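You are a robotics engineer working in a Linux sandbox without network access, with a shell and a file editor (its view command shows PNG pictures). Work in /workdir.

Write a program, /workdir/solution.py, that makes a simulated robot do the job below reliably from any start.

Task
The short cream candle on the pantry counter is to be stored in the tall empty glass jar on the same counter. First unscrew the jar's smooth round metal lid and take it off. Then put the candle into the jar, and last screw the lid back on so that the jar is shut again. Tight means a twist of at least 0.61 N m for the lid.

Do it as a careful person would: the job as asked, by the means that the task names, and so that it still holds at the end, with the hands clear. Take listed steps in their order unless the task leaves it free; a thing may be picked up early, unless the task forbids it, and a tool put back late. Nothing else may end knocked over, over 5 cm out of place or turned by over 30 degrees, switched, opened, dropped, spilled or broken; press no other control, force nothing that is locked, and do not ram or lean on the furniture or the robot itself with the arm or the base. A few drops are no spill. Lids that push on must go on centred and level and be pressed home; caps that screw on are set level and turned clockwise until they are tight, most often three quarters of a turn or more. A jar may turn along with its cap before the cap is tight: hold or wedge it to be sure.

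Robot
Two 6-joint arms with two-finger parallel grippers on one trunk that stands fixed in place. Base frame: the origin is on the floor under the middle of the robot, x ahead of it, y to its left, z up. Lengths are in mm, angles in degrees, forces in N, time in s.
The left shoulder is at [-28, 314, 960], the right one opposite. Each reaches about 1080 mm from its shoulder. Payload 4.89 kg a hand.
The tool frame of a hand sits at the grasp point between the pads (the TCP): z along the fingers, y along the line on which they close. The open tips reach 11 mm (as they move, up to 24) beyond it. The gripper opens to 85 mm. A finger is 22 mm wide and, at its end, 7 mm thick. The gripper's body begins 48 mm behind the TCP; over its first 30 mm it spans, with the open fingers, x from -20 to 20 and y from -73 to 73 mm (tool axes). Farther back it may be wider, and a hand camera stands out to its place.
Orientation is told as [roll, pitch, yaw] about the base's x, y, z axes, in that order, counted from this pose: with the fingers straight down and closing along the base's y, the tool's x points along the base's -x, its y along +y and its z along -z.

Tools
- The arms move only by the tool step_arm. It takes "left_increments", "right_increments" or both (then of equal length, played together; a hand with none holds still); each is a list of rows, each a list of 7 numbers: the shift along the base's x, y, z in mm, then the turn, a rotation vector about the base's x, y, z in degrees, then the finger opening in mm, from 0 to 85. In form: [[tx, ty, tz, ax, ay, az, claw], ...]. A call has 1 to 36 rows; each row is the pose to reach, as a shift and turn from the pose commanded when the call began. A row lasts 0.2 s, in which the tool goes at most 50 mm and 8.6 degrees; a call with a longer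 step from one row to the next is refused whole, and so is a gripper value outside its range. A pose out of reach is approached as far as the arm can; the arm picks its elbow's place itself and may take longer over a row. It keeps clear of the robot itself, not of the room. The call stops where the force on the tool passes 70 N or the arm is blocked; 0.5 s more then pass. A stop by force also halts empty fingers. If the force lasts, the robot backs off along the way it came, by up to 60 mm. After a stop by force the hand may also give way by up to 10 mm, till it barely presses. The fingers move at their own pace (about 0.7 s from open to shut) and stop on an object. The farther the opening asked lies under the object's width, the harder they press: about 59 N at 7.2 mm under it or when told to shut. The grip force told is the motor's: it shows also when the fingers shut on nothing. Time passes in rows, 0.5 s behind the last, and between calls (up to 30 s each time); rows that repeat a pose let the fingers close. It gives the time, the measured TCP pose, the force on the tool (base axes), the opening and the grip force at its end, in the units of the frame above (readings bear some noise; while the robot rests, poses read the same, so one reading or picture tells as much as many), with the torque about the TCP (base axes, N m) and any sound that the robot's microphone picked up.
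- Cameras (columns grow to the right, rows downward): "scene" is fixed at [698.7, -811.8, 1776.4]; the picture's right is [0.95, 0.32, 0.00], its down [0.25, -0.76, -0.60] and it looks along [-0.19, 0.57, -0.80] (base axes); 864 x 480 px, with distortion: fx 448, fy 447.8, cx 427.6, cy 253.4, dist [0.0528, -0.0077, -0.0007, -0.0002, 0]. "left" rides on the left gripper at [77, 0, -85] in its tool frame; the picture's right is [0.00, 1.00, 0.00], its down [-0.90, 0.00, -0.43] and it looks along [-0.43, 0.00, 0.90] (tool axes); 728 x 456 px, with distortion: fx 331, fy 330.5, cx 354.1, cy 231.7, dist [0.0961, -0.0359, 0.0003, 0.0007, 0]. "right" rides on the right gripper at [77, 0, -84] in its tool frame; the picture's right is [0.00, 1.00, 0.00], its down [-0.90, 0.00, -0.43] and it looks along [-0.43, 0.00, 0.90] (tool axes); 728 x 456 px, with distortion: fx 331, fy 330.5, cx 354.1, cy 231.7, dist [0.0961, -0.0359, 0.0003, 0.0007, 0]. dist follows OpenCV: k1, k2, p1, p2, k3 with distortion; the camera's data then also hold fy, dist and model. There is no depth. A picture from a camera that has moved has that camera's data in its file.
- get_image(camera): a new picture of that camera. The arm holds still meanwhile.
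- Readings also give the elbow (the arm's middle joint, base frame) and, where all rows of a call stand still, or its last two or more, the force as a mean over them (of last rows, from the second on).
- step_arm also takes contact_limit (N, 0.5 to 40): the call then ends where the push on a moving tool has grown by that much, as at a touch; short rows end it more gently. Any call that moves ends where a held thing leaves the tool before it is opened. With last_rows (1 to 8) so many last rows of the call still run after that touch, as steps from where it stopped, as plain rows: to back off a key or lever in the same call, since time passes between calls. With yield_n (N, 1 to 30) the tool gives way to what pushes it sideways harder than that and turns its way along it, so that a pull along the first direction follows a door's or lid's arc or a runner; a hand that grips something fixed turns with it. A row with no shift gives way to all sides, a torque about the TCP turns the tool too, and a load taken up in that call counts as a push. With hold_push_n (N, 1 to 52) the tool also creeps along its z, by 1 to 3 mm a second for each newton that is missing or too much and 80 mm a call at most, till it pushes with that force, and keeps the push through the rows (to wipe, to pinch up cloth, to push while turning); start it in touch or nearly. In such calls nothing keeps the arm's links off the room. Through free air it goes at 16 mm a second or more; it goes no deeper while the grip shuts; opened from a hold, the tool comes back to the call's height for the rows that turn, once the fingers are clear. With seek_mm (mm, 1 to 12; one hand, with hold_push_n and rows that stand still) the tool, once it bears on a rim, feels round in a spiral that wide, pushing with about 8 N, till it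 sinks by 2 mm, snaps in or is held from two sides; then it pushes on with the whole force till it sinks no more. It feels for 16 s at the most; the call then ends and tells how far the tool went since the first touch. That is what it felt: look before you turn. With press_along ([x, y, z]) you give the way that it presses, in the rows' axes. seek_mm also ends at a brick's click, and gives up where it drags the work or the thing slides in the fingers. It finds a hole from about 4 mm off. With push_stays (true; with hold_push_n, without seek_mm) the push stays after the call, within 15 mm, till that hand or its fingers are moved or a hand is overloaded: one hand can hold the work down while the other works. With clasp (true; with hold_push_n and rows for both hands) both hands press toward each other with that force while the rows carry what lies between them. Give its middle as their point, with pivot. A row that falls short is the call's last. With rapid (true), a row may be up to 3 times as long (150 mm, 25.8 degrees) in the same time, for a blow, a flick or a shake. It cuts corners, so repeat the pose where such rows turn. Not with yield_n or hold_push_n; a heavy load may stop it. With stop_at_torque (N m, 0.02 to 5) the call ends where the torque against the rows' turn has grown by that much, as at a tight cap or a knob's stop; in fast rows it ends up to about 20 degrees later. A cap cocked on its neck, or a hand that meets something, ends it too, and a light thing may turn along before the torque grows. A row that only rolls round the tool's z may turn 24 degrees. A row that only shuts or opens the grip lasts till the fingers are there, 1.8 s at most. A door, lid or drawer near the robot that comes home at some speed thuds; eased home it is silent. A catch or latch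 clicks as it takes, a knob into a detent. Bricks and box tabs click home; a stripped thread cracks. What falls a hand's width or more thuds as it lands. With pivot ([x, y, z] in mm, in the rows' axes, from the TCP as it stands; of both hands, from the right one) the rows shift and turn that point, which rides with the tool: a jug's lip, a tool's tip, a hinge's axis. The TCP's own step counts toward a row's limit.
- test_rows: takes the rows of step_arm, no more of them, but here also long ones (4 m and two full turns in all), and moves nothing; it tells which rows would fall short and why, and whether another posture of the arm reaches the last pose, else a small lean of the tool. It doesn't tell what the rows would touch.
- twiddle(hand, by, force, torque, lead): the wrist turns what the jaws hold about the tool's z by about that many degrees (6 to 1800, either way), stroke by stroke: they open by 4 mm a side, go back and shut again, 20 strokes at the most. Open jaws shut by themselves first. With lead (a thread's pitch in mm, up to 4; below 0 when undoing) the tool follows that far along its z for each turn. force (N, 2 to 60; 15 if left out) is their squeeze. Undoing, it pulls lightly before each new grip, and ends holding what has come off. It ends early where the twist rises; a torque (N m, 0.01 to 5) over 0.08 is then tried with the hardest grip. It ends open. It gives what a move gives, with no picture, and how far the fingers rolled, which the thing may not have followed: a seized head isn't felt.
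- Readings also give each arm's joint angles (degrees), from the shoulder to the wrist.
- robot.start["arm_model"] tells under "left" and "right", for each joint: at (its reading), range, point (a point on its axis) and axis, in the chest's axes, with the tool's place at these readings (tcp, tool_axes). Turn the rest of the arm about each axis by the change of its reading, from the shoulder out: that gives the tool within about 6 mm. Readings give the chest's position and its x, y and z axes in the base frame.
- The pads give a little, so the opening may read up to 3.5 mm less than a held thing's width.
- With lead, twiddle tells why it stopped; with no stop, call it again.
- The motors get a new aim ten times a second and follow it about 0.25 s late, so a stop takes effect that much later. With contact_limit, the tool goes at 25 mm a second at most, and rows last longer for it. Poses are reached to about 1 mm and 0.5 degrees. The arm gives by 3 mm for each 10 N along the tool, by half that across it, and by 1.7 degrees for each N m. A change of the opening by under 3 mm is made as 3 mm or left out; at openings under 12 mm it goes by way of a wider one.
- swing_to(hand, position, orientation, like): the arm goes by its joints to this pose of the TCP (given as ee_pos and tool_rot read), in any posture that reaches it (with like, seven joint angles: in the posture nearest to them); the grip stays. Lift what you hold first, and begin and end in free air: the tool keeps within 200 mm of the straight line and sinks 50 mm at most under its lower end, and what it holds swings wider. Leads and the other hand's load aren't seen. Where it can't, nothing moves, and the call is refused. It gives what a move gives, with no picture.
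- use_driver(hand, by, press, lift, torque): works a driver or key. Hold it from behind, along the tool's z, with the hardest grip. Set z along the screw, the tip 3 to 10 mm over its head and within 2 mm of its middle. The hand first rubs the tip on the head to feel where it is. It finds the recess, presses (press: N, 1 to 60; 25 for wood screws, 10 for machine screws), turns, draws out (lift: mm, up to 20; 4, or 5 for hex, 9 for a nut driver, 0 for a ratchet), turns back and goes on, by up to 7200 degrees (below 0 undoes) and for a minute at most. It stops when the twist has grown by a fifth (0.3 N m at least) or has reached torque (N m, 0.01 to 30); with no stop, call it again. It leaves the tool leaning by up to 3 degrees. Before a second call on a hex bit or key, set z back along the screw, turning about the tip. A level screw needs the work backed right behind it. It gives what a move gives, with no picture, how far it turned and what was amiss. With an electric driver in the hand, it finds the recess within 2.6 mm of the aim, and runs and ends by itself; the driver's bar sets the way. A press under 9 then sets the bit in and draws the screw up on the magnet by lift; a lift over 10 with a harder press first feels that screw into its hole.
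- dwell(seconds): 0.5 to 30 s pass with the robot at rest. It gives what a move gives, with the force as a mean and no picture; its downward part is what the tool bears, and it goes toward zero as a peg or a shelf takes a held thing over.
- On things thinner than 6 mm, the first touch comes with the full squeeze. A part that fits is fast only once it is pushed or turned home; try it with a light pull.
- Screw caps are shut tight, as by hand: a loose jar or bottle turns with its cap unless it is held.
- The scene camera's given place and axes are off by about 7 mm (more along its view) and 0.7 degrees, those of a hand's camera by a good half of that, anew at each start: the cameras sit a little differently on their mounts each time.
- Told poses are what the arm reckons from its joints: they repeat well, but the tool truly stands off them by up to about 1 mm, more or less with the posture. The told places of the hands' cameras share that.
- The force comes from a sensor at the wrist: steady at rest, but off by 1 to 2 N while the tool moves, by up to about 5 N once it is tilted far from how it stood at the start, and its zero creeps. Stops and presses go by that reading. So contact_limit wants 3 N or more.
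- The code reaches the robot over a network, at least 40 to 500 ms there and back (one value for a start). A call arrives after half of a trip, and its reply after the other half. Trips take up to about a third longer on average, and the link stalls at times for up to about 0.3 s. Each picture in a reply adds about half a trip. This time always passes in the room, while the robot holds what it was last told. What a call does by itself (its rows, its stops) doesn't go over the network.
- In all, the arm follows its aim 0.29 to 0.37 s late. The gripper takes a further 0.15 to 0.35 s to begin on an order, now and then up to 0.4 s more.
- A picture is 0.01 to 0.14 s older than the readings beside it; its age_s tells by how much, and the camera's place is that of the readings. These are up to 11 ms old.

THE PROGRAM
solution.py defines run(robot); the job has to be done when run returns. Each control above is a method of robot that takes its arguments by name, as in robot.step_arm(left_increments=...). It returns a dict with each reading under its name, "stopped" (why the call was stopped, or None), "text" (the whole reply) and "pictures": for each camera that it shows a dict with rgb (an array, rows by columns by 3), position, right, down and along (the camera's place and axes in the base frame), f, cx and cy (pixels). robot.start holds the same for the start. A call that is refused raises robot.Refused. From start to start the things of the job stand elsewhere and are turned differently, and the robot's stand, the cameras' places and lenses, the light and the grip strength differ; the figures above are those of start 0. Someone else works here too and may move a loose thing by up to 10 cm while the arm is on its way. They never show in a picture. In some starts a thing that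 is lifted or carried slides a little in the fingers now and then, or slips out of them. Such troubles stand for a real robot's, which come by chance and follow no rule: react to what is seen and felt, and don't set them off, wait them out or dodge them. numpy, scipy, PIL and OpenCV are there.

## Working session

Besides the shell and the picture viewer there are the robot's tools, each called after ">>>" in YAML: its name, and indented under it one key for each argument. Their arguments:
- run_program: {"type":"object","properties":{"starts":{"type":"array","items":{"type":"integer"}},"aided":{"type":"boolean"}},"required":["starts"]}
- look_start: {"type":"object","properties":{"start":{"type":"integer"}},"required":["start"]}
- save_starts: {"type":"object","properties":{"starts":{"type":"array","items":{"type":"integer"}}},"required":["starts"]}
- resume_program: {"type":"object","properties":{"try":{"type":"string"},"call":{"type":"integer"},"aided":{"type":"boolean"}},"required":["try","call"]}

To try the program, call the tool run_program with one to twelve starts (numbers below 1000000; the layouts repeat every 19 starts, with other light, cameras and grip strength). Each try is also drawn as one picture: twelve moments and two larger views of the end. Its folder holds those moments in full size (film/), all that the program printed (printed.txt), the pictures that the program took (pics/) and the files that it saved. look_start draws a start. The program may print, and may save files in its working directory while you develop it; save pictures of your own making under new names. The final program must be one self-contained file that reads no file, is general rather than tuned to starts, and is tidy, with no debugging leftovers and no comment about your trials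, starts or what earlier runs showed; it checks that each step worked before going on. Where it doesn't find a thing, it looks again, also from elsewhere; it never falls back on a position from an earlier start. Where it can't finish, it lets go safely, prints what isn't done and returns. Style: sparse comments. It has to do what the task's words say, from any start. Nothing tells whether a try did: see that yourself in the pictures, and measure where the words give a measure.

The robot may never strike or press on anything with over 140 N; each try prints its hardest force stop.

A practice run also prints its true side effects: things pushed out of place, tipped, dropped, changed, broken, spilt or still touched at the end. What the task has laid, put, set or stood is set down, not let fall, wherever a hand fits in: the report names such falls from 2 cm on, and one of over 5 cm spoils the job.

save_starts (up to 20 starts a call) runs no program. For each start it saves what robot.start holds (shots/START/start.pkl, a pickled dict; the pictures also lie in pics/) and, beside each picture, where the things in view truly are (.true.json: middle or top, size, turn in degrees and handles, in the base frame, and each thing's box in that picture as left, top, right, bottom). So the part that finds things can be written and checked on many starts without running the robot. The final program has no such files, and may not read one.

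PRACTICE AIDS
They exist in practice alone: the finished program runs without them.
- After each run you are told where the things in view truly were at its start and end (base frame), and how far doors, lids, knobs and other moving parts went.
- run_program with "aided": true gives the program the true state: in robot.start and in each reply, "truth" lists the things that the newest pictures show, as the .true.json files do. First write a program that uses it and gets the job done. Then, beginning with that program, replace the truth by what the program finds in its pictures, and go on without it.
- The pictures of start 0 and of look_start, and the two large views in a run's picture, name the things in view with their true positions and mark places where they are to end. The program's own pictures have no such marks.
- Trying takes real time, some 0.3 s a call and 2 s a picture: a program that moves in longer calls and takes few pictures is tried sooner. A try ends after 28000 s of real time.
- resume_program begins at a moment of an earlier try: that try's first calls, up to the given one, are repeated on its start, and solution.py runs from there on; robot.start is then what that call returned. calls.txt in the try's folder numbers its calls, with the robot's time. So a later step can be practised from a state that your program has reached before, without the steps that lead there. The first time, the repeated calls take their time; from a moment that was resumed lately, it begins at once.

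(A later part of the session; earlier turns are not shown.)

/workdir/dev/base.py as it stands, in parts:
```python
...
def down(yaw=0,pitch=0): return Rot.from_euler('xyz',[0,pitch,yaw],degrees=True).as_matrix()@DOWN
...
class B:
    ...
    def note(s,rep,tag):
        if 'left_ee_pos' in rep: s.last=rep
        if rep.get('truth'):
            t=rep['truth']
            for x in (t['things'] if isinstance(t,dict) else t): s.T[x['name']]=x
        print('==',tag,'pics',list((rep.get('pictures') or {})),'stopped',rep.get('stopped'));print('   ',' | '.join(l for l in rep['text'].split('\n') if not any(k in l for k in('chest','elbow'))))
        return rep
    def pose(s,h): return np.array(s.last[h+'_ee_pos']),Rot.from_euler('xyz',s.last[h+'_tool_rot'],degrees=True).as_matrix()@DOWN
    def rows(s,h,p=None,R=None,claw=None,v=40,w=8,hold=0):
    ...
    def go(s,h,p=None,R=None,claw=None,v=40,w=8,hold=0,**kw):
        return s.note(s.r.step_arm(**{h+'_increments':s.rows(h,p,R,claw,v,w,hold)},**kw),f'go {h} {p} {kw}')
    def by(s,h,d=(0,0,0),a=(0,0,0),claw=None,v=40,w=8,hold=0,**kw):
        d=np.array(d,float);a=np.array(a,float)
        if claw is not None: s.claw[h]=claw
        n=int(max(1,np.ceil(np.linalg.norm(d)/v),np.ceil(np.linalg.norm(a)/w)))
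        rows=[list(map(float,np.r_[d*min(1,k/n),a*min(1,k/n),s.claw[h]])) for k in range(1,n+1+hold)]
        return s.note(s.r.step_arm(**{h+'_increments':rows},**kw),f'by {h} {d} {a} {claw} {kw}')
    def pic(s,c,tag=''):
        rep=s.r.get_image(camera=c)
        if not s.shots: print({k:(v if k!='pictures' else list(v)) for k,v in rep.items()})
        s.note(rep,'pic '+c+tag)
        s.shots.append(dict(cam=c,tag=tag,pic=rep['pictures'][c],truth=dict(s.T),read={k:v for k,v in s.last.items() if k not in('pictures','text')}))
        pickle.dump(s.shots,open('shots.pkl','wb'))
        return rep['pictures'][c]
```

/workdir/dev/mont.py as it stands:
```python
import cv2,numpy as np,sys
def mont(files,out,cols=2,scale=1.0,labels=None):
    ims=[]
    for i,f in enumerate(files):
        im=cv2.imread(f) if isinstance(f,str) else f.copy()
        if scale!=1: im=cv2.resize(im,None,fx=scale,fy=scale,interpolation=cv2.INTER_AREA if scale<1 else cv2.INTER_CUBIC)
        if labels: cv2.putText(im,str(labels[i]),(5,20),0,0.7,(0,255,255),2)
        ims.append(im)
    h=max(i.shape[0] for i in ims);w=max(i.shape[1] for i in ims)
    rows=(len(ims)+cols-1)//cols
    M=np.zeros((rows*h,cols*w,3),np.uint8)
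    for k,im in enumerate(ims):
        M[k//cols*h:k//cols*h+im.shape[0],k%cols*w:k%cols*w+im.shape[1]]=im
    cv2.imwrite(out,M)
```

```bash
cd /workdir; ls runs/002_start0 runs/002_start0/pics; cat runs/002_start0/calls.txt | cut -c1-150; head -c 6000 runs/002_start0/printed.txt; cd dev; python3 -c "
from mont import *
import glob
f=sorted(glob.glob('../runs/002_start0/pics/*.png'))
f=[x for x in f if '000_' not in x]
mont(f[:8],'m0.jpg',labels=[x[-14:] for x in f[:8]]);mont(f[8:],'m1.jpg',labels=[x[-14:] for x in f[8:]])"
```

```text
runs/002_start0:
calls.txt
film
film.png
pics
printed.txt
shots.pkl
solution.py

runs/002_start0/pics:
000_left.json
000_left.png
000_right.json
000_right.png
000_scene.json
000_scene.png
002_left.json
002_left.png
006_right.json
006_right.png
008_right.json
008_right.png
010_right.json
010_right.png
013_right.json
013_right.png
016_right.json
016_right.png
020_right.json
020_right.png
022_right.json
022_right.png
026_left.json
026_left.png
027_scene.json
027_scene.png
029_left.json
029_left.png
031_left.json
031_left.png
032_scene.json
032_scene.png
034_left.json
034_left.png
035_scene.json
035_scene.png
037_left.json
037_left.png
1 2.2 s step_arm
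2 2.5 s get_image
3 4.5 s step_arm
4 6.8 s step_arm
5 7.1 s get_image
6 9.5 s step_arm
7 9.8 s get_image
8 11.6 s step_arm
9 11.9 s get_image
10 13.3 s step_arm
11 13.6 s get_image
12 17.0 s step_arm
13 17.3 s get_image
14 20.7 s step_arm
15 23.8 s step_arm
16 24.1 s get_image
17 25.9 s step_arm
18 26.1 s get_image
19 28.2 s step_arm
20 32.8 s swing_to
21 33.1 s get_image
22 33.5 s get_image
23 35.4 s step_arm
24 35.6 s get_image
25 37.4 s step_arm
26 37.7 s get_image
27 38.1 s get_image
28 41.9 s step_arm
29 42.1 s get_image
30 42.5 s get_image
31 44.8 s step_arm
32 45.0 s get_image
== start pics ['scene', 'right', 'left'] stopped None
    time_s: 0.0 | left_ee_pos: [386.7, -28.0, 1239.8] | left_tool_rot: [0.0, 0.0, 0.0] | left_ft_force: [0.0, 0.0, 0.0] | left_ft_torque: [0.0, 0.0, 0.0] | left_gripper_width: 85.3 | left_finger_force: 0.0 | left_joint angles: [39.9, 8.0, 0.0, 67.1, 75.1, 90.0, 39.9] | right_ee_pos: [396.6, -396.2, 1278.6] | right_tool_rot: [0.0, 0.0, 0.0] | right_ft_force: [0.0, 0.0, 0.0] | right_ft_torque: [0.0, 0.0, 0.0] | right_gripper_width: 85.3 | right_finger_force: 0.0 | right_joint angles: [-19.3, -20.2, 0.0, 85.9, 65.6, 90.0, -19.3]
== go left [580, 150, 1220] {} pics [] stopped None
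    time_s: 2.2 | left_ee_pos: [580.1, 150.7, 1220.4] | left_tool_rot: [-0.1, 0.1, 0.0] | left_ft_force: [0.1, -0.9, -0.2] | left_ft_torque: [0.12, 0.0, 0.01] | left_gripper_width: 85.3 | left_finger_force: 0.1 | left_joint angles: [14.1, 12.0, 0.0, 65.2, 77.1, 89.8, 14.1] | right_ee_pos: [396.7, -396.2, 1278.6] | right_tool_rot: [0.0, 0.0, 0.0] | right_ft_force: [-0.1, 0.0, 0.4] | right_ft_torque: [0.0, -0.01, 0.01] | right_gripper_width: 85.3 | right_finger_force: 0.1 | right_joint angles: [-19.3, -20.3, 0.0, 85.9, 65.6, 90.0, -19.3] | left joints allow a turn about the tool's z of: [190.0, -160.0]
{'stopped': None, 'text': 'taken', 'taken': '', 'truth': [{'name': 'empty jar', 'centre': [659.0, -181.0, 962.0], 'size': [82.0, 82.0, 174.0], 'yaw': 99.0, 'tilt': 0, 'foot_top_z': [875.0, 1049.0]}, {'name': 'candle', 'centre': [632.0, -586.0, 901.0], 'size': [38.0, 38.0, 52.0], 'yaw': 121.0, 'tilt': 0, 'foot_top_z': [875.0, 927.0]}, {'name': 'microwave timer dial', 'centre': [769.0, 94.0, 1012.0], 'handles': [[767.0, 94.0, 1012.0]], 'moves': 'turns', 'axis': [1.0, 0.0, 0.0], 'pivot': [779.0, 94.0, 1012.0], 'now': 0.0, 'shut_open': [0.0, 180.0]}, {'name': 'microwave stop button', 'centre': [776.0, 113.0, 949.0], 'handles': [[774.0, 113.0, 949.0]], 'moves': 'slides', 'axis': [1.0, 0.0, 0.0], 'now': -0.0, 'shut_open': [0.0, 3.0]}, {'name': 'microwave start button', 'centre': [776.0, 76.0, 949.0], 'handles': [[774.0, 76.0, 949.0]], 'moves': 'slides', 'axis': [1.0, 0.0, 0.0], 'now': -0.0, 'shut_open': [0.0, 3.0]}, {'name': 'microwave door', 'centre': [788.0, 305.0, 987.0], 'handles': [[754.0, 160.0, 1010.0]], 'moves': 'turns', 'axis': [0.0, 0.0, -1.0], 'pivot': [797.0, 479.0, 875.0], 'now': 0.0, 'shut_open': [0.0, 95.0]}, {'name': 'dutch oven lid', 'centre': [935.0, 276.0, 1247.0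], 'size': [276.0, 276.0, 68.0], 'yaw': -90.0, 'tilt': 0, 'foot_top_z': [1213.0, 1281.0], 'handles': [[935.0, 276.0, 1275.0]]}, {'name': 'lid', 'centre': [659.0, -181.0, 1045.0], 'size': [67.0, 67.0, 14.0], 'yaw': 99.0, 'tilt': 0, 'foot_top_z': [1038.0, 1052.0]}, {'name': 'dutch oven', 'centre': [935.0, 276.0, 1161.0], 'size': [357.0, 272.0, 116.0], 'yaw': -90.0, 'tilt': 0, 'foot_top_z': [1103.0, 1219.0], 'handles': [[935.0, 108.0, 1210.0], [935.0, 444.0, 1210.0]]}, {'name': 'microwave', 'centre': [937.0, 263.0, 989.0], 'size': [434.0, 313.0, 228.0], 'yaw': -90.0, 'tilt': 0, 'foot_top_z': [875.0, 1103.0]}, {'name': 'lunch plate', 'centre': [946.0, 44.0, 1444.0], 'size': [236.0, 236.0, 22.0], 'yaw': -89.0, 'tilt': 0, 'foot_top_z': [1433.0, 1455.0]}, {'name': 'lunch plate', 'centre': [945.0, 45.0, 1452.0], 'size': [236.0, 236.0, 22.0], 'yaw': -92.0, 'tilt': 0, 'foot_top_z': [1441.0, 1463.0]}, {'name': 'slotted wooden block', 'centre': [837.0, -90.0, 975.0], 'size': [128.0, 175.0, 200.0], 'yaw': -94.0, 'tilt': 0, 'foot_top_z': [875.0, 1075.0]}], 'pictures': ['left']}
== pic left pics ['left'] stopped None
    taken
== go left [450, 300, 1240] {} pics [] stopped None
    time_s: 4.5 | left_ee_pos: [450.3, 299.4, 1239.5] | left_tool_rot: [-0.2, -0.1, 0.0] | left_ft_force: [-0.2, -0.3, -0.5] | left_ft_torque: [0.07, -0.03, 0.0] | left_gripper_width: 85.3 | left_finger_force: 0.1 | left_joint angles: [-2.1, -12.5, 0.0, 86.7, 74.3, 89.8, -2.1] | right_ee_pos: [396.6, -396.1, 1278.6] | right_tool_rot: [0.0, 0.0, 0.0] | right_ft_force: [-0.3, 0.2, 0.2] | right_ft_torque: [-0.05, -0.05, -0.01] | right_gripper_width: 85.3 | right_finger_force: 0.1 | right_joint angles: [-19.3, -20.2, 0.0, 85.9, 65.6, 90.0, -19.3] | left joints allow a turn about the tool's z of: [170.0, -170.0]
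== go right [580, -500, 1220] {} pics [] stopped None
    time_s: 6.8 | left_ee_pos: [450.2, 299.3, 1239.7] | left_tool_rot: [0.0, 0.0, 0.0] | left_ft_force: [0.0, -0.4, -0.4] | left_ft_torque: [0.06, 0.0, 0.0] | left_gripper_width: 85.3 | left_finger_force: 0.0 | left_joint angles: [-2.0, -12.4, 0.0, 86.6, 74.2, 90.0, -2.0] | right_ee_pos: [580.6, -500.0, 1219.6] | right_tool_rot: [0.0, 0.1, 0.0] | right_ft_force: [-0.3, 0.6, 0.4] | right_ft_torque: [-0.12, -0.04, 0.02] | right_gripper_width: 85.3 | right_finger_force: 0.0 | right_joint angles: [-23.5, 3.4, 0.0, 75.2, 78.5, 90.0, -23.5] | right joints allow a turn about the tool's z of: [190.0, -150.0]
== pic right pics ['right'] stopped None
    taken
== go right [580, -250, 1220] {} pics [] stopped None
    time_s: 9.5 | left_ee_pos: [450.2, 299.5, 1239.6] | left_tool_rot: [0.0, 0.0, 0.0] | left_ft_force: [0.1, -0.1, -0.3] | left_ft_torque: [0.02, 0.02, 0.0] | left_gripper_width: 85.3 | left_finger_force: 0.1 | left_joint angles: [-2.0, -12.4, 0.0, 86.6, 74.2, 90.0, -2.0] | right_ee_pos: [579.5, -249.4, 1220.2] | right_tool_rot: [-0.2, 0.0, 0.0] | right_ft_force: [-0.1, 0.7, 0.5] | right_ft_torque: [-0.1, -0.04, 0.01] | right_gripper_width: 85.3 | right_finger_force: 0.1 | right_joint angles: [4.1, 6.3, 0.0, 72.0, 78.2, 90.2, 4.1] | right joints allow a turn about the tool's z of: [170.0, -180.0]
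== pic right pics ['right'] stopped None
    taken
== go right [np.float64(659.0), np.float64(-181.0), 1150] {} pics [] stopped None
    time_s: 11.6 | left_ee_pos: [450.1, 299.5, 1239.6] | left_tool_rot: [0.0, 0.0, 0.0] | left_ft_force: [-0.1, -0.2, -0.2] | left_ft_torque: [0.04, -0.01, 0.01] | left_gripper_width: 85.3 | left_finger_force: 0.1 | left_joint angles: [-2.0, -12.4, 0.0, 86.6
```

View /workdir/dev/m0.jpg

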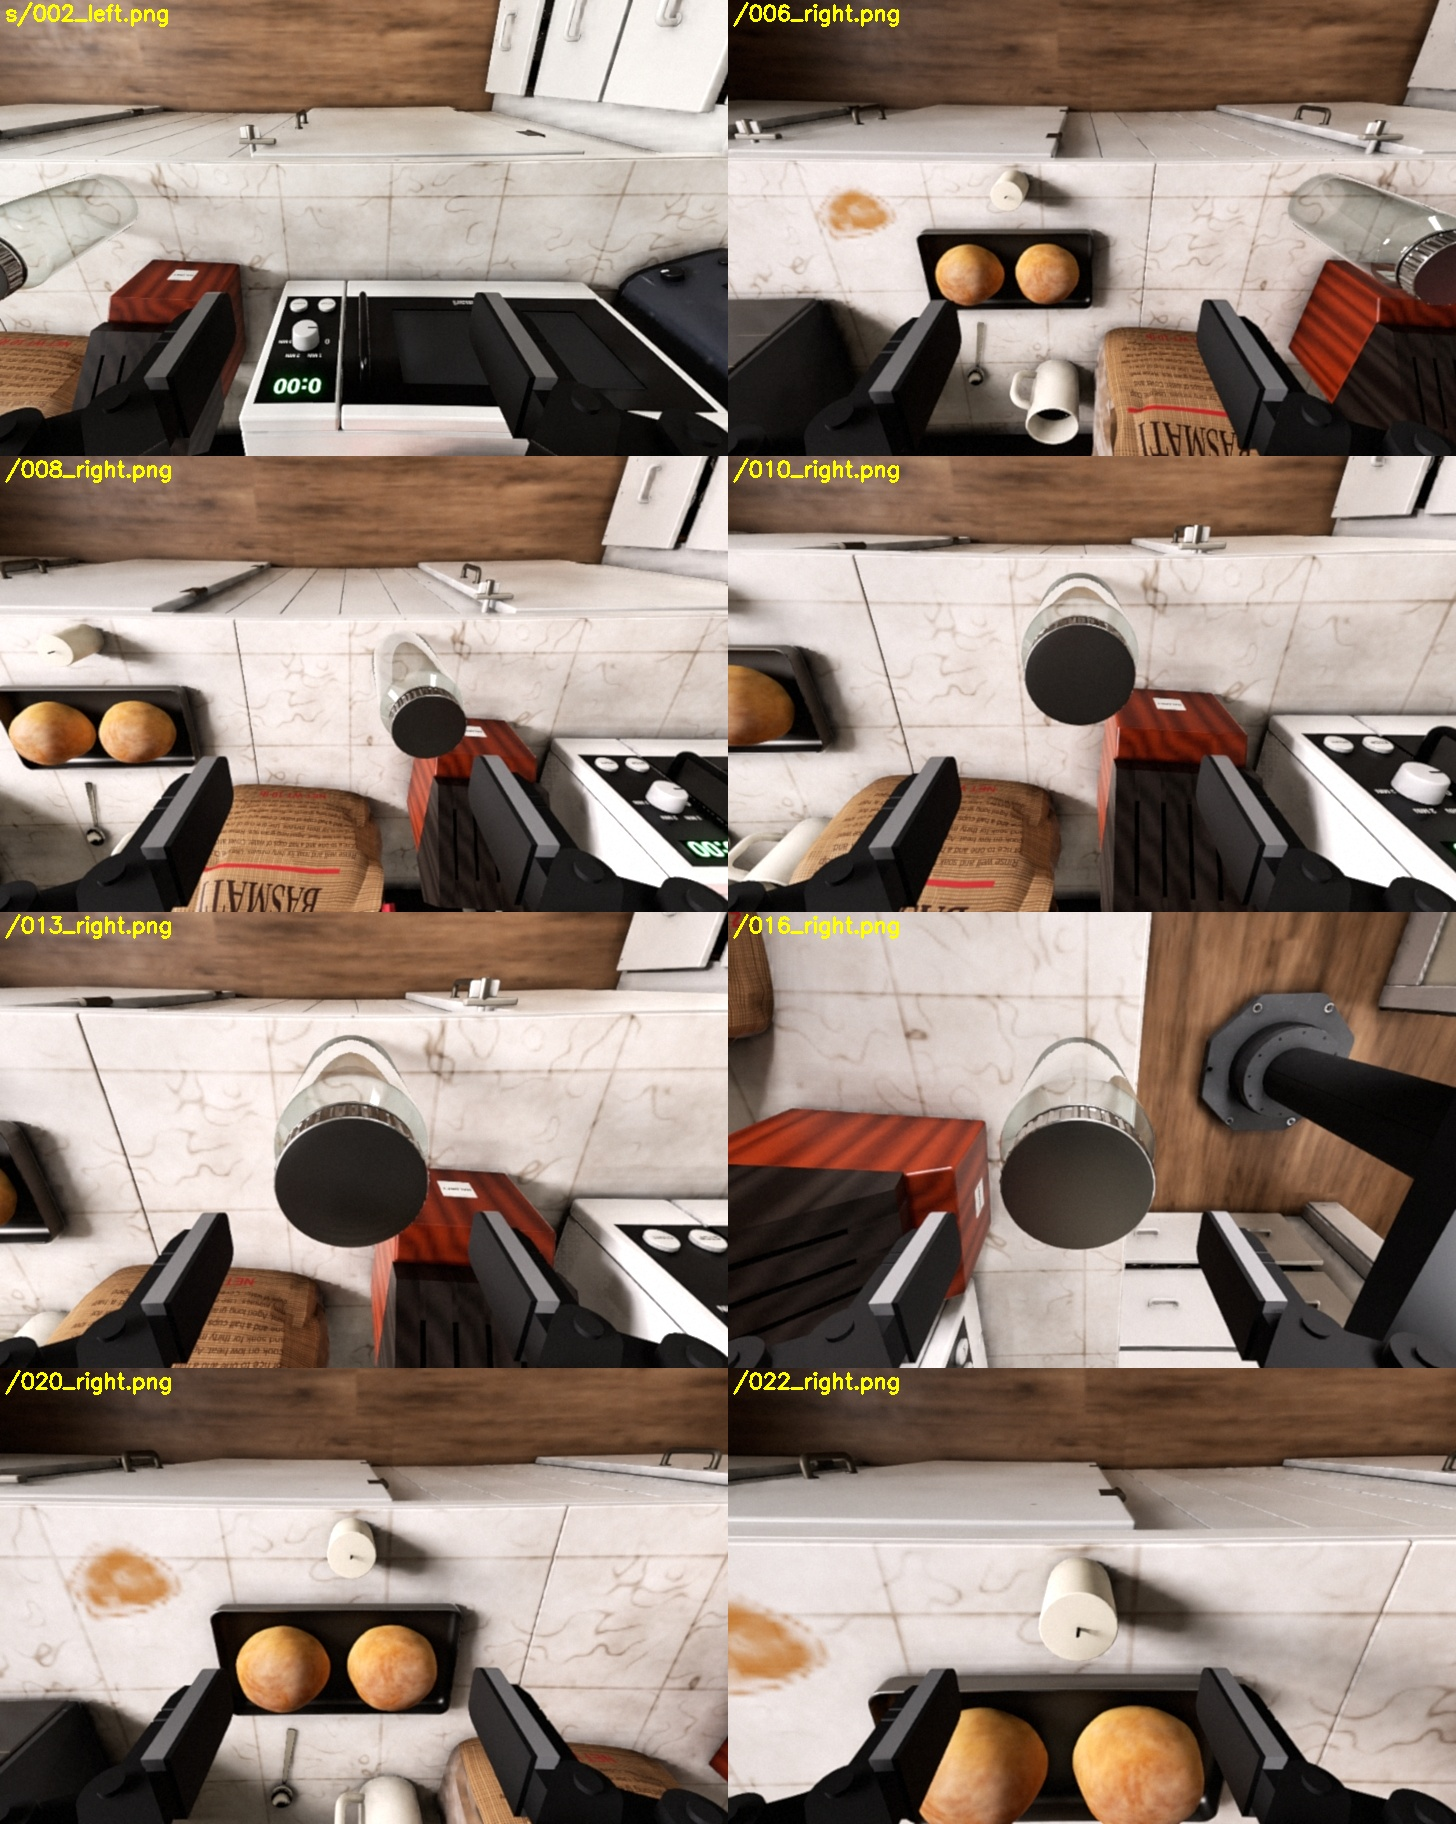

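View /workdir/dev/m1.jpg

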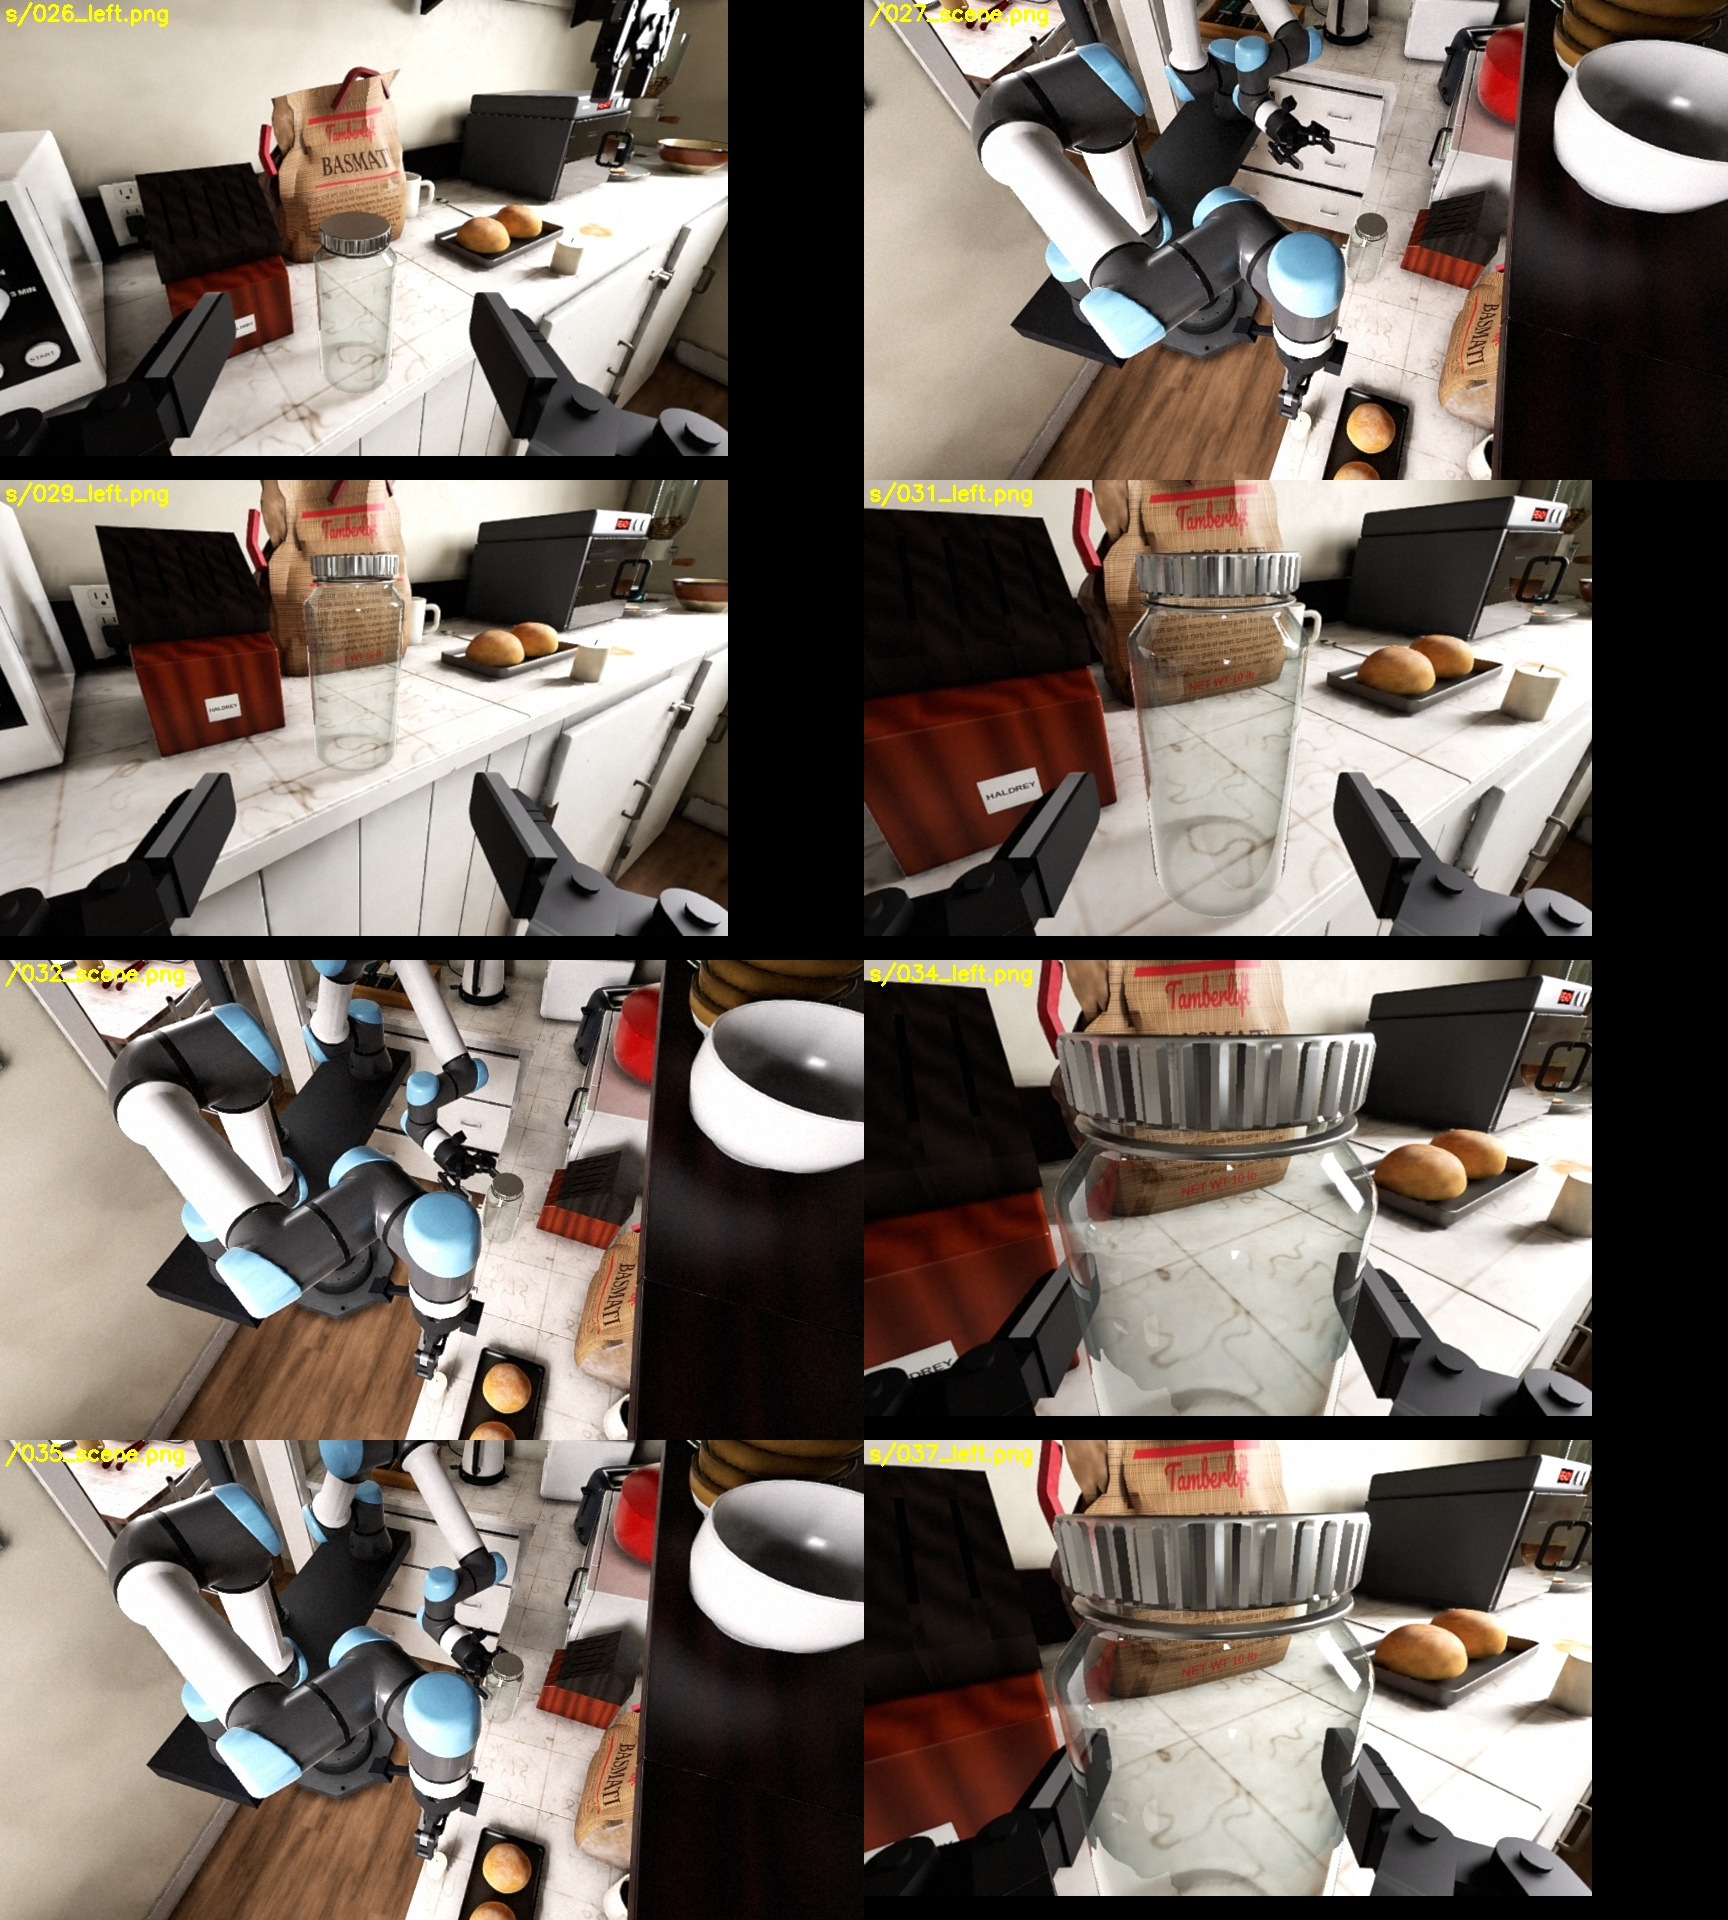

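```bash
cd /workdir; python3 - <<'E'
s=open('dev/base.py').read()
a=s.index("        print('==',tag");b=s.index("        return rep\n",a)
s=s[:a]+'''        keep=[l for l in rep['text'].split('\\n') if not any(k in l for k in('chest','elbow','joint'))]
        if not tag.startswith('pic'): print('==',tag,'STOP',rep.get('stopped'));print('   ',' | '.join(keep).replace('left_','L').replace('right_','R').replace('gripper_width','w').replace('finger_force','ff').replace('ft_',''))
        print('      T',[(k,s.T[k]['centre'],s.T[k].get('yaw'),s.T[k].get('tilt')) for k in('lid','candle','empty jar') if k in s.T]) if tag.startswith('pic') else 0
'''+s[b:]
s=s.replace("        if not s.shots: print({k:(v if k!='pictures' else list(v)) for k,v in rep.items()})\n","")
open('dev/base.py','w').write(s)
E
cat dev/base.py - > solution.py <<'E'
def run(robot):
    b=B(robot) if 'left_ee_pos' in robot.start else None
    b.claw['left']=0
    J=np.array([658.7,-181.1])
    b.go('right',[J[0],J[1],1110],down(-80))
    b.go('right',[J[0],J[1],1056],down(-80));b.pic('left')
    b.by('right',claw=0,hold=3);b.pic('left');b.pic('right')
    for k in range(4):
        b.by('right',a=(0,0,5),w=2.5,hold=2)
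    b.pic('left')
    for k in range(5):
        b.by('right',a=(0,0,30),w=6,hold=2)
        b.pic('left')
E
```

```text
(no output)
```

>>> resume_program:
  try: "002_start0"
  call: 31
  aided: true

```text
start 0: the program ran to its end; ended at 74 s after 21 calls; force stops 0; side effects: spare jar is still touched; spare jar/cap is still touched; picture: runs/003_start0/film.png
truly, at the start (base frame, mm): empty jar middle [659.0, -181.0, 962.0], turned 99.0 degrees; candle middle [632.0, -586.0, 901.0], turned 121.0 degrees; lid middle [659.0, -181.0, 1045.0], turned 99.0 degrees
truly, at the end (base frame, mm): empty jar middle [659.0, -181.0, 962.0], turned 99.0 degrees; candle middle [632.0, -586.0, 901.0], turned 121.0 degrees; lid middle [659.0, -181.0, 1047.0], turned -92.0 degrees; slotted wooden block middle [837.0, -90.0, 975.0], turned -94.0 degrees; microwave start button middle [776.0, 76.0, 949.0], slid to -0.0 (shut 0.0, open 3.0); microwave timer dial middle [769.0, 94.0, 1012.0], turned to 0.0 degrees (shut 0.0, open 180.0); rice sack middle [962.0, -344.0, 1034.0], turned -96.0 degrees; bread roll middle [760.0, -545.0, 902.0]; roll pan middle [760.0, -600.0, 885.0], turned -90.0 degrees
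truly, parts that move: microwave timer dial turns from 0 (shut) to 180 (open) degrees: 0 at the start, 0 to 0 on the way, 0 at the end; microwave stop button slides from 0 (shut) to 3 (open) mm: -0 at the start, -0 to -0 on the way, -0 at the end; microwave start button slides from 0 (shut) to 3 (open) mm: -0 at the start, -0 to -0 on the way, -0 at the end; microwave door turns from 0 (shut) to 95 (open) degrees: 0 at the start, 0 to 0 on the way, 0 at the end; baking cupboard latch turns from 0 (shut) to 90 (open) degrees: -0 at the start, -0 to -0 on the way, -0 at the end
'lid', [659.0, -181.0, 1046.0], 148.0, 0), ('candle', [632.0, -586.0, 901.0], 121.0, 0), ('empty jar', [659.0, -181.0, 962.0], 99.0, 0)]
== by right [0. 0. 0.] [ 0.  0. 30.] None {} STOP None
    time_s: 65.0 | Lee_pos: [658.4, -181.0, 975.2] | Ltool_rot: [-159.5, 89.9, -14.8] | Lforce: [-1.1, -0.2, -1.2] | Lmean force: [-1.23, -0.37, -1.11] | Ltorque: [-0.07, -0.15, -0.13] | Lw: 78.8 | Lff: 58.4 | Ree_pos: [658.9, -181.2, 1057.7] | Rtool_rot: [0.0, -0.1, -0.1] | Rforce: [1.1, 0.8, 4.9] | Rmean force: [1.3, 0.89, 4.81] | Rtorque: [-0.1, -0.05, -0.05] | Rw: 66.3 | Rff: 58.3
      T [('lid', [659.0, -181.0, 1046.0], 178.0, 0), ('candle', [632.0, -586.0, 901.0], 121.0, 0), ('empty jar', [659.0, -181.0, 962.0], 99.0, 0)]
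== by right [0. 0. 0.] [ 0.  0. 30.] None {} STOP None
    time_s: 67.8 | Lee_pos: [658.5, -181.0, 975.2] | Ltool_rot: [-167.5, 89.9, -22.8] | Lforce: [-1.0, -0.1, -1.0] | Lmean force: [-1.04, -0.19, -1.16] | Ltorque: [-0.07, -0.11, -0.14] | Lw: 78.8 | Lff: 58.1 | Ree_pos: [659.0, -181.3, 1058.0] | Rtool_rot: [0.0, -0.1, 29.9] | Rforce: [0.6, 0.5, 4.8] | Rmean force: [0.72, 0.25, 5.07] | Rtorque: [-0.1, 0.0, -0.07] | Rw: 66.3 | Rff: 58.0
      T [('lid', [659.0, -181.0, 1047.0], -152.0, 0), ('candle', [632.0, -586.0, 901.0], 121.0, 0), ('empty jar', [659.0, -181.0, 962.0], 99.0, 0)]
== by right [0. 0. 0.] [ 0.  0. 30.] None {} STOP None
    time_s: 70.5 | Lee_pos: [658.3, -181.0, 975.2] | Ltool_rot: [-151.7, 89.8, -7.0] | Lforce: [-1.6, -0.3, -1.0] | Lmean force: [-1.51, -0.16, -1.14] | Ltorque: [-0.05, -0.16, -0.11] | Lw: 78.8 | Lff: 58.1 | Ree_pos: [658.8, -181.5, 1058.3] | Rtool_rot: [-0.1, -0.1, 59.9] | Rforce: [3.1, 1.0, 4.8] | Rmean force: [2.41, 0.62, 4.78] | Rtorque: [-0.04, 0.03, -0.07] | Rw: 66.3 | Rff: 58.5
      T [('lid', [659.0, -181.0, 1047.0], -122.0, 0), ('candle', [632.0, -586.0, 901.0], 121.0, 0), ('empty jar', [659.0, -181.0, 962.0], 99.0, 0)]
== by right [0. 0. 0.] [ 0.  0. 30.] None {} STOP None
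    time_s: 73.2 | Lee_pos: [658.4, -180.9, 975.2] | Ltool_rot: [-160.1, 89.8, -15.3] | Lforce: [-0.9, -0.1, -1.1] | Lmean force: [-1.12, -0.08, -1.19] | Ltorque: [-0.05, -0.27, -0.1] | Lw: 78.8 | Lff: 58.1 | Ree_pos: [659.2, -181.4, 1058.6] | Rtool_rot: [-0.1, -0.1, 89.8] | Rforce: [1.1, 0.0, 7.7] | Rmean force: [1.17, 0.29, 7.18] | Rtorque: [-0.11, 0.05, -0.05] | Rw: 66.3 | Rff: 57.3
      T [('lid', [659.0, -181.0, 1047.0], -92.0, 0), ('candle', [632.0, -586.0, 901.0], 121.0, 0), ('empty jar', [659.0, -181.0, 962.0], 99.0, 0)]
```

```bash
cd /workdir; ls runs; sed -e 's/Ltool_rot[^|]*|//; s/Lee_pos[^|]*|//; s/Lforce[^|]*|//' runs/003_start0/printed.txt | cut -c1-420 | head -24; tail -22 runs/003_start0/calls.txt; cat dev/base.py | head -30
```

```text
002_start0
003_start0
== start STOP None
    time_s: 44.8 |    Lmean force: [1.41, 1.83, -1.38] | Ltorque: [-0.1, -0.13, -0.31] | Lw: 78.8 | Lff: 58.1 | Ree_pos: [632.0, -585.9, 1149.6] | Rtool_rot: [-0.2, -0.1, -0.1] | Rforce: [0.1, 0.7, 0.1] | Rmean force: [-0.06, 0.58, 0.22] | Rtorque: [-0.11, 0.0, 0.0] | Rw: 85.3 | Rff: 0.1
== go right [np.float64(658.7), np.float64(-181.1), 1110] {} STOP None
    time_s: 48.0 |    Ltorque: [-0.13, -0.12, -0.35] | Lw: 78.8 | Lff: 57.9 | Ree_pos: [659.2, -180.9, 1110.3] | Rtool_rot: [0.3, 0.0, -79.8] | Rforce: [-0.1, -0.1, -0.1] | Rtorque: [-0.02, -0.02, 0.02] | Rw: 85.3 | Rff: 0.0
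== go right [np.float64(658.7), np.float64(-181.1), 1056] {} STOP None
    time_s: 49.3 |    Ltorque: [-0.1, -0.1, -0.34] | Lw: 78.8 | Lff: 58.3 | Ree_pos: [658.4, -181.0, 1056.2] | Rtool_rot: [0.2, -0.1, -79.8] | Rforce: [0.3, -0.2, 0.9] | Rtorque: [-0.01, 0.02, 0.0] | Rw: 85.3 | Rff: 0.2
      T [('lid', [659.0, -181.0, 1046.0], 99.0, 0), ('candle', [632.0, -586.0, 901.0], 121.0, 0), ('empty jar', [659.0, -181.0, 962.0], 99.0, 0)]
== by right [0. 0. 0.] [0. 0. 0.] 0 {} STOP None
    time_s: 52.1 |    Lmean force: [-0.05, 1.42, -1.41] | Ltorque: [-0.08, -0.22, -0.26] | Lw: 78.8 | Lff: 58.1 | Ree_pos: [659.0, -180.7, 1056.9] | Rtool_rot: [0.2, -0.1, -79.9] | Rforce: [3.7, 1.7, 1.5] | Rmean force: [2.06, 1.28, 1.59] | Rtorque: [-0.07, -0.17, -0.01] | Rw: 66.3 | Rff: 58.0
      T [('lid', [659.0, -181.0, 1046.0], 99.0, 0), ('candle', [632.0, -586.0, 901.0], 121.0, 0), ('empty jar', [659.0, -181.0, 962.0], 99.0, 0)]
      T [('lid', [659.0, -181.0, 1045.0], 99.0, 0), ('candle', [632.0, -586.0, 901.0], 121.0, 0), ('empty jar', [659.0, -181.0, 962.0], 99.0, 0)]
== by right [0. 0. 0.] [0. 0. 5.] None {} STOP None
    time_s: 54.6 |    Lmean force: [-2.01, -1.36, -1.3] | Ltorque: [-0.08, -0.07, 0.85] | Lw: 78.8 | Lff: 57.7 | Ree_pos: [659.3, -180.4, 1056.9] | Rtool_rot: [0.1, 0.0, -77.0] | Rforce: [3.1, 2.3, 1.5] | Rmean force: [2.29, 2.08, 1.91] | Rtorque: [0.0, -0.25, -1.12] | Rw: 66.3 | Rff: 58.0
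== by right [0. 0. 0.] [0. 0. 5.] None {} STOP None
    time_s: 56.2 |    Lmean force: [-2.49, -1.16, -1.26] | Ltorque: [-0.02, -0.21, 0.79] | Lw: 78.8 | Lff: 57.5 | Ree_pos: [658.9, -180.4, 1056.9] | Rtool_rot: [0.2, 0.0, -72.2] | Rforce: [3.5, 2.3, 2.4] | Rmean force: [3.5, 2.2, 2.39] | Rtorque: [-0.02, 0.04, -1.1] | Rw: 66.3 | Rff: 57.5
== by right [0. 0. 0.] [0. 0. 5.] None {} STOP None
    time_s: 58.0 |    Lmean force: [-1.65, -0.57, -1.24] | Ltorque: [-0.03, -0.29, 0.56] | Lw: 78.8 | Lff: 57.5 | Ree_pos: [658.8, -180.8, 1056.9] | Rtool_rot: [0.0, 0.0, -66.5] | Rforce: [3.1, 2.1, 3.0] | Rmean force: [3.16, 2.49, 2.88] | Rtorque: [-0.12, -0.06, -0.83] | Rw: 66.3 | Rff: 58.2
== by right [0. 0. 0.] [0. 0. 5.] None {} STOP None
    time_s: 59.7 |    Lmean force: [-1.14, -0.27, -1.28] | Ltorque: [-0.04, -0.22, 0.33] | Lw: 78.8 | Lff: 57.9 | Ree_pos: [659.0, -180.8, 1056.9] | Rtool_rot: [0.0, -0.1, -61.3] | Rforce: [2.7, 1.6, 3.0] | Rmean force: [2.68, 1.56, 3.0] | Rtorque: [-0.06, -0.11, -0.62] | Rw: 66.3 | Rff: 58.3
      T [('lid', [659.0, -181.0, 1046.0], 117.0, 0), ('candle', [632.0, -586.0, 901.0], 121.0, 0), ('empty jar', [659.0, -181.0, 962.0], 100.0, 0)]
== by right [0. 0. 0.] [ 0.  0. 30.] None {} STOP None
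    time_s: 62.4 |    Lmean force: [-1.02, 0.02, -1.29] | Ltorque: [-0.07, -0.12, -0.17] | Lw: 78.8 | Lff: 57.8 | Ree_pos: [659.1, -181.1, 1057.2] | Rtool_rot: [-0.1, -0.1, -30.2] | Rforce: [0.5, 0.4, 2.7] | Rmean force: [0.39, 0.43, 3.0] | Rtorque: [-0.03, -0.05, -0.06] | Rw: 66.3 | Rff: 58.4
      T [('lid', [659.0, -181.0, 1046.0], 148.0, 0), ('candle', [632.0, -586.0, 901.0], 121.0, 0), ('empty jar', [659.0, -181.0, 962.0], 99.0, 0)]
== by right [0. 0. 0.] [ 0.  0. 30.] None {} STOP None
31 44.8 s step_arm
32 48.0 s step_arm
33 49.3 s step_arm
34 49.6 s get_image
35 52.1 s step_arm
36 52.3 s get_image
37 52.7 s get_image
38 54.6 s step_arm
39 56.2 s step_arm
40 58.0 s step_arm
41 59.7 s step_arm
42 59.9 s get_image
43 62.4 s step_arm
44 62.6 s get_image
45 65.0 s step_arm
46 65.3 s get_image
47 67.8 s step_arm
48 68.0 s get_image
49 70.5 s step_arm
50 70.7 s get_image
51 73.2 s step_arm
52 73.4 s get_image
import numpy as np, cv2, pickle, time
from scipy.spatial.transform import Rotation as Rot
DOWN=np.diag([-1.,1,-1])
def down(yaw=0,pitch=0): return Rot.from_euler('xyz',[0,pitch,yaw],degrees=True).as_matrix()@DOWN
def side(yaw,pitch=0):
    a,b=np.radians([yaw,pitch])
    z=np.array([np.cos(a)*np.cos(b),np.sin(a)*np.cos(b),-np.sin(b)]);y=np.array([np.sin(a),-np.cos(a),0])
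    return np.c_[np.cross(y,z),y,z]
def rpy(R): return Rot.from_matrix(R@DOWN).as_euler('xyz',degrees=True).tolist()
class B:
    def __init__(s,robot):
        s.r=robot;s.last=robot.start;s.claw={h:min(85,robot.start[h+'_gripper_width']) for h in('left','right')};s.shots=[];s.T={};s.note(robot.start,'start')
    def note(s,rep,tag):
        if 'left_ee_pos' in rep: s.last=rep
        if rep.get('truth'):
            t=rep['truth']
            for x in (t['things'] if isinstance(t,dict) else t): s.T[x['name']]=x
        keep=[l for l in rep['text'].split('\n') if not any(k in l for k in('chest','elbow','joint'))]
        if not tag.startswith('pic'): print('==',tag,'STOP',rep.get('stopped'));print('   ',' | '.join(keep).replace('left_','L').replace('right_','R').replace('gripper_width','w').replace('finger_force','ff').replace('ft_',''))
        print('      T',[(k,s.T[k]['centre'],s.T[k].get('yaw'),s.T[k].get('tilt')) for k in('lid','candle','empty jar') if k in s.T]) if tag.startswith('pic') else 0
        return rep
    def pose(s,h): return np.array(s.last[h+'_ee_pos']),Rot.from_euler('xyz',s.last[h+'_tool_rot'],degrees=True).as_matrix()@DOWN
    def rows(s,h,p=None,R=None,claw=None,v=40,w=8,hold=0):
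        p0,R0=s.pose(h)
        d=np.zeros(3) if p is None else np.array(p)-p0
        a=np.zeros(3) if R is None else Rot.from_matrix(R@R0.T).as_rotvec(degrees=True)
        if claw is not None: s.claw[h]=claw
        n=int(max(1,np.ceil(np.linalg.norm(d)/v),np.ceil(np.linalg.norm(a)/w)))
        return [list(map(float,np.r_[d*min(1,k/n),a*min(1,k/n),s.claw[h]])) for k in range(1,n+1+hold)]
    def go(s,h,p=None,R=None,claw=None,v=40,w=8,hold=0,**kw):
```

```bash
cd /workdir; python3 - <<'E'
s=open('dev/base.py').read()
a=s.index("        keep=[");b=s.index("        print('      T'")
s=s[:a]+'''        if not tag.startswith('pic'):
            h='left' if ' left' in tag else 'right'
            extra=[l for l in rep['text'].split('\\n') if not l.startswith(('left','right','chest','time'))]
            print('==',tag,'|',rep.get('stopped'),extra)
            print('    t',rep['time_s'],rep[h+'_ee_pos'],rep[h+'_tool_rot'],'F',rep.get(h+'_mean force',rep[h+'_ft_force']),'M',rep[h+'_ft_torque'],'w',rep[h+'_gripper_width'],rep[h+'_finger_force'],'LM',rep['left_ft_torque'],'LF',rep['left_ft_force'])
'''+s[b:]
open('dev/base.py','w').write(s)
E
cat dev/base.py - > solution.py <<'E'
def run(robot):
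    b=B(robot)
    b.claw['left']=0
    J=np.array([658.7,-181.1])
    b.by('right',claw=85,hold=1)
    b.by('right',a=(0,0,-180),w=22)
    b.by('right',claw=0,hold=1)
    b.by('right',d=(0,0,2),hold=2)
    for k in range(9):
        b.by('right',d=(0,0,.22),a=(0,0,20),w=10,hold=2)
        if k%3==2: b.pic('left')
    b.by('right',d=(0,0,4),v=2,hold=2)
    b.pic('left')
E
```

```text
(no output)
```

>>> resume_program:
  try: "003_start0"
  call: 51
  aided: true

```text
start 0: the program ran to its end; ended at 101 s after 18 calls; force stops 0; side effects: spare jar is still touched; spare jar/cap is still touched; picture: runs/004_start0/film.png
truly, at the start (base frame, mm): empty jar middle [659.0, -181.0, 962.0], turned 99.0 degrees; candle middle [632.0, -586.0, 901.0], turned 121.0 degrees; lid middle [659.0, -181.0, 1045.0], turned 99.0 degrees
truly, at the end (base frame, mm): empty jar middle [659.0, -181.0, 962.0], turned 99.0 degrees; candle middle [632.0, -586.0, 901.0], turned 121.0 degrees; lid middle [658.0, -181.0, 1054.0], turned 89.0 degrees; slotted wooden block middle [837.0, -90.0, 975.0], turned -94.0 degrees; microwave start button middle [776.0, 76.0, 949.0], slid to -0.0 (shut 0.0, open 3.0); microwave timer dial middle [769.0, 94.0, 1012.0], turned to 0.0 degrees (shut 0.0, open 180.0); rice sack middle [962.0, -344.0, 1034.0], turned -96.0 degrees; bread roll middle [760.0, -545.0, 902.0]; roll pan middle [760.0, -600.0, 885.0], turned -90.0 degrees
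truly, parts that move: microwave timer dial turns from 0 (shut) to 180 (open) degrees: 0 at the start, 0 to 0 on the way, 0 at the end; microwave start button slides from 0 (shut) to 3 (open) mm: -0 at the start, -0 to -0 on the way, -0 at the end
.22] [ 0.  0. 20.] None {} | None []
    t 86.0 [658.8, -181.5, 1057.6] [0.2, 0.0, -50.3] F [3.38, 1.67, -2.57] M [-0.11, -0.09, -0.04] w 66.3 57.7 LM [-0.01, -0.27, -0.21] LF [-2.1, 0.8, -0.9]
== by right [0.   0.   0.22] [ 0.  0. 20.] None {} | None []
    t 87.8 [658.9, -181.5, 1057.8] [0.2, -0.1, -30.3] F [2.96, 1.52, -2.27] M [-0.11, -0.1, -0.05] w 66.3 57.8 LM [0.0, -0.32, -0.18] LF [-2.0, 0.5, -1.0]
      T [('lid', [659.0, -181.0, 1048.0], -31.0, 0), ('candle', [632.0, -586.0, 901.0], 121.0, 0), ('empty jar', [659.0, -181.0, 962.0], 99.0, 0)]
== by right [0.   0.   0.22] [ 0.  0. 20.] None {} | None []
    t 89.8 [658.9, -181.4, 1058.0] [0.1, -0.1, -10.3] F [3.34, 1.44, -2.09] M [-0.05, -0.07, -0.07] w 66.3 58.1 LM [0.0, -0.31, -0.21] LF [-2.1, 0.6, -1.1]
== by right [0.   0.   0.22] [ 0.  0. 20.] None {} | None []
    t 91.5 [658.9, -181.4, 1058.4] [-0.1, -0.1, 9.8] F [3.59, 1.9, -2.58] M [-0.05, -0.04, -0.08] w 66.3 58.3 LM [0.04, -0.27, -0.23] LF [-2.2, 0.4, -1.0]
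== by right [0.   0.   0.22] [ 0.  0. 20.] None {} | None []
    t 93.2 [659.1, -181.2, 1059.7] [-0.1, 0.0, 30.2] F [2.88, 1.72, -0.45] M [0.0, -0.09, 0.0] w 66.3 57.7 LM [-0.03, -0.26, -0.27] LF [-1.5, 0.1, -1.5]
      T [('lid', [658.0, -181.0, 1050.0], 29.0, 0), ('candle', [632.0, -586.0, 901.0], 121.0, 0), ('empty jar', [659.0, -181.0, 962.0], 99.0, 0)]
== by right [0.   0.   0.22] [ 0.  0. 20.] None {} | None []
    t 95.3 [659.1, -181.0, 1059.6] [0.0, 0.0, 50.1] F [2.2, 1.19, 0.16] M [0.04, -0.08, -0.01] w 66.3 57.7 LM [-0.04, -0.24, -0.27] LF [-1.4, 0.3, -1.3]
== by right [0.   0.   0.22] [ 0.  0. 20.] None {} | None []
    t 97.1 [658.9, -180.9, 1059.7] [-0.1, -0.1, 70.0] F [2.82, 1.37, 0.0] M [-0.03, -0.11, 0.03] w 66.3 57.8 LM [-0.04, -0.26, -0.25] LF [-1.5, 0.2, -1.4]
== by right [0.   0.   0.22] [ 0.  0. 20.] None {} | None []
    t 98.8 [658.8, -180.9, 1059.7] [-0.2, -0.1, 89.9] F [2.85, 1.44, -0.18] M [-0.07, -0.09, 0.02] w 66.3 58.0 LM [-0.05, -0.24, -0.25] LF [-1.3, 0.1, -1.4]
      T [('lid', [658.0, -181.0, 1050.0], 89.0, 0), ('candle', [632.0, -586.0, 901.0], 121.0, 0), ('empty jar', [659.0, -181.0, 962.0], 99.0, 0)]
== by right [0. 0. 4.] [0. 0. 0.] None {} | None []
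    t 100.9 [658.4, -180.9, 1063.4] [-0.1, -0.1, 89.9] F [-0.4, -0.07, -0.28] M [-0.03, -0.04, 0.01] w 66.3 57.9 LM [-0.13, -0.13, -0.21] LF [0.2, 1.3, -1.6]
      T [('lid', [658.0, -181.0, 1054.0], 89.0, 0), ('candle', [632.0, -586.0, 901.0], 121.0, 0), ('empty jar', [659.0, -181.0, 962.0], 99.0, 0)]
```

```bash
cd /workdir; tail -3 runs/004_start0/calls.txt; cat dev/base.py - > solution.py <<'E'
def run(robot):
    b=B(robot)
    b.claw['left']=0;b.claw['right']=0
    J=np.array([658.7,-181.1]);C=np.array([632,-586.])
    b.by('right',d=(0,0,15),v=8);b.pic('left');b.pic('right')
    b.go('right',[690,-340,1075],down(0),v=25);b.pic('left');b.pic('right')
    b.go('right',[690,-340,905],down(0),v=25)
    b.by('right',d=(0,0,-20),v=2,contact_limit=4)
    b.by('right',claw=85,hold=1)
    b.by('right',d=(0,0,60));b.pic('right')
    b.go('right',[690,-340,1110]);b.pic('right')
    b.go('right',[*J,1110]);b.pic('right')
    b.go('right',[*C,1110])
    b.go('right',[*C,980]);
    b.go('right',[*C,935],claw=60,hold=2);b.pic('right')
    b.by('right',claw=0,hold=2);b.pic('right')
    b.by('right',d=(0,0,40));b.pic('right')
    b.go('right',[*C,1120],v=25)
    b.go('right',[*J,1120],v=25);b.pic('right');b.pic('left')
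    b.go('right',[*J,1080],v=4,contact_limit=4);b.pic('left')
    b.go('right',[*J,1030],v=2,contact_limit=4);b.pic('left');b.pic('right')
E
```

```text
67 99.0 s get_image
68 100.9 s step_arm
69 101.1 s get_image
```

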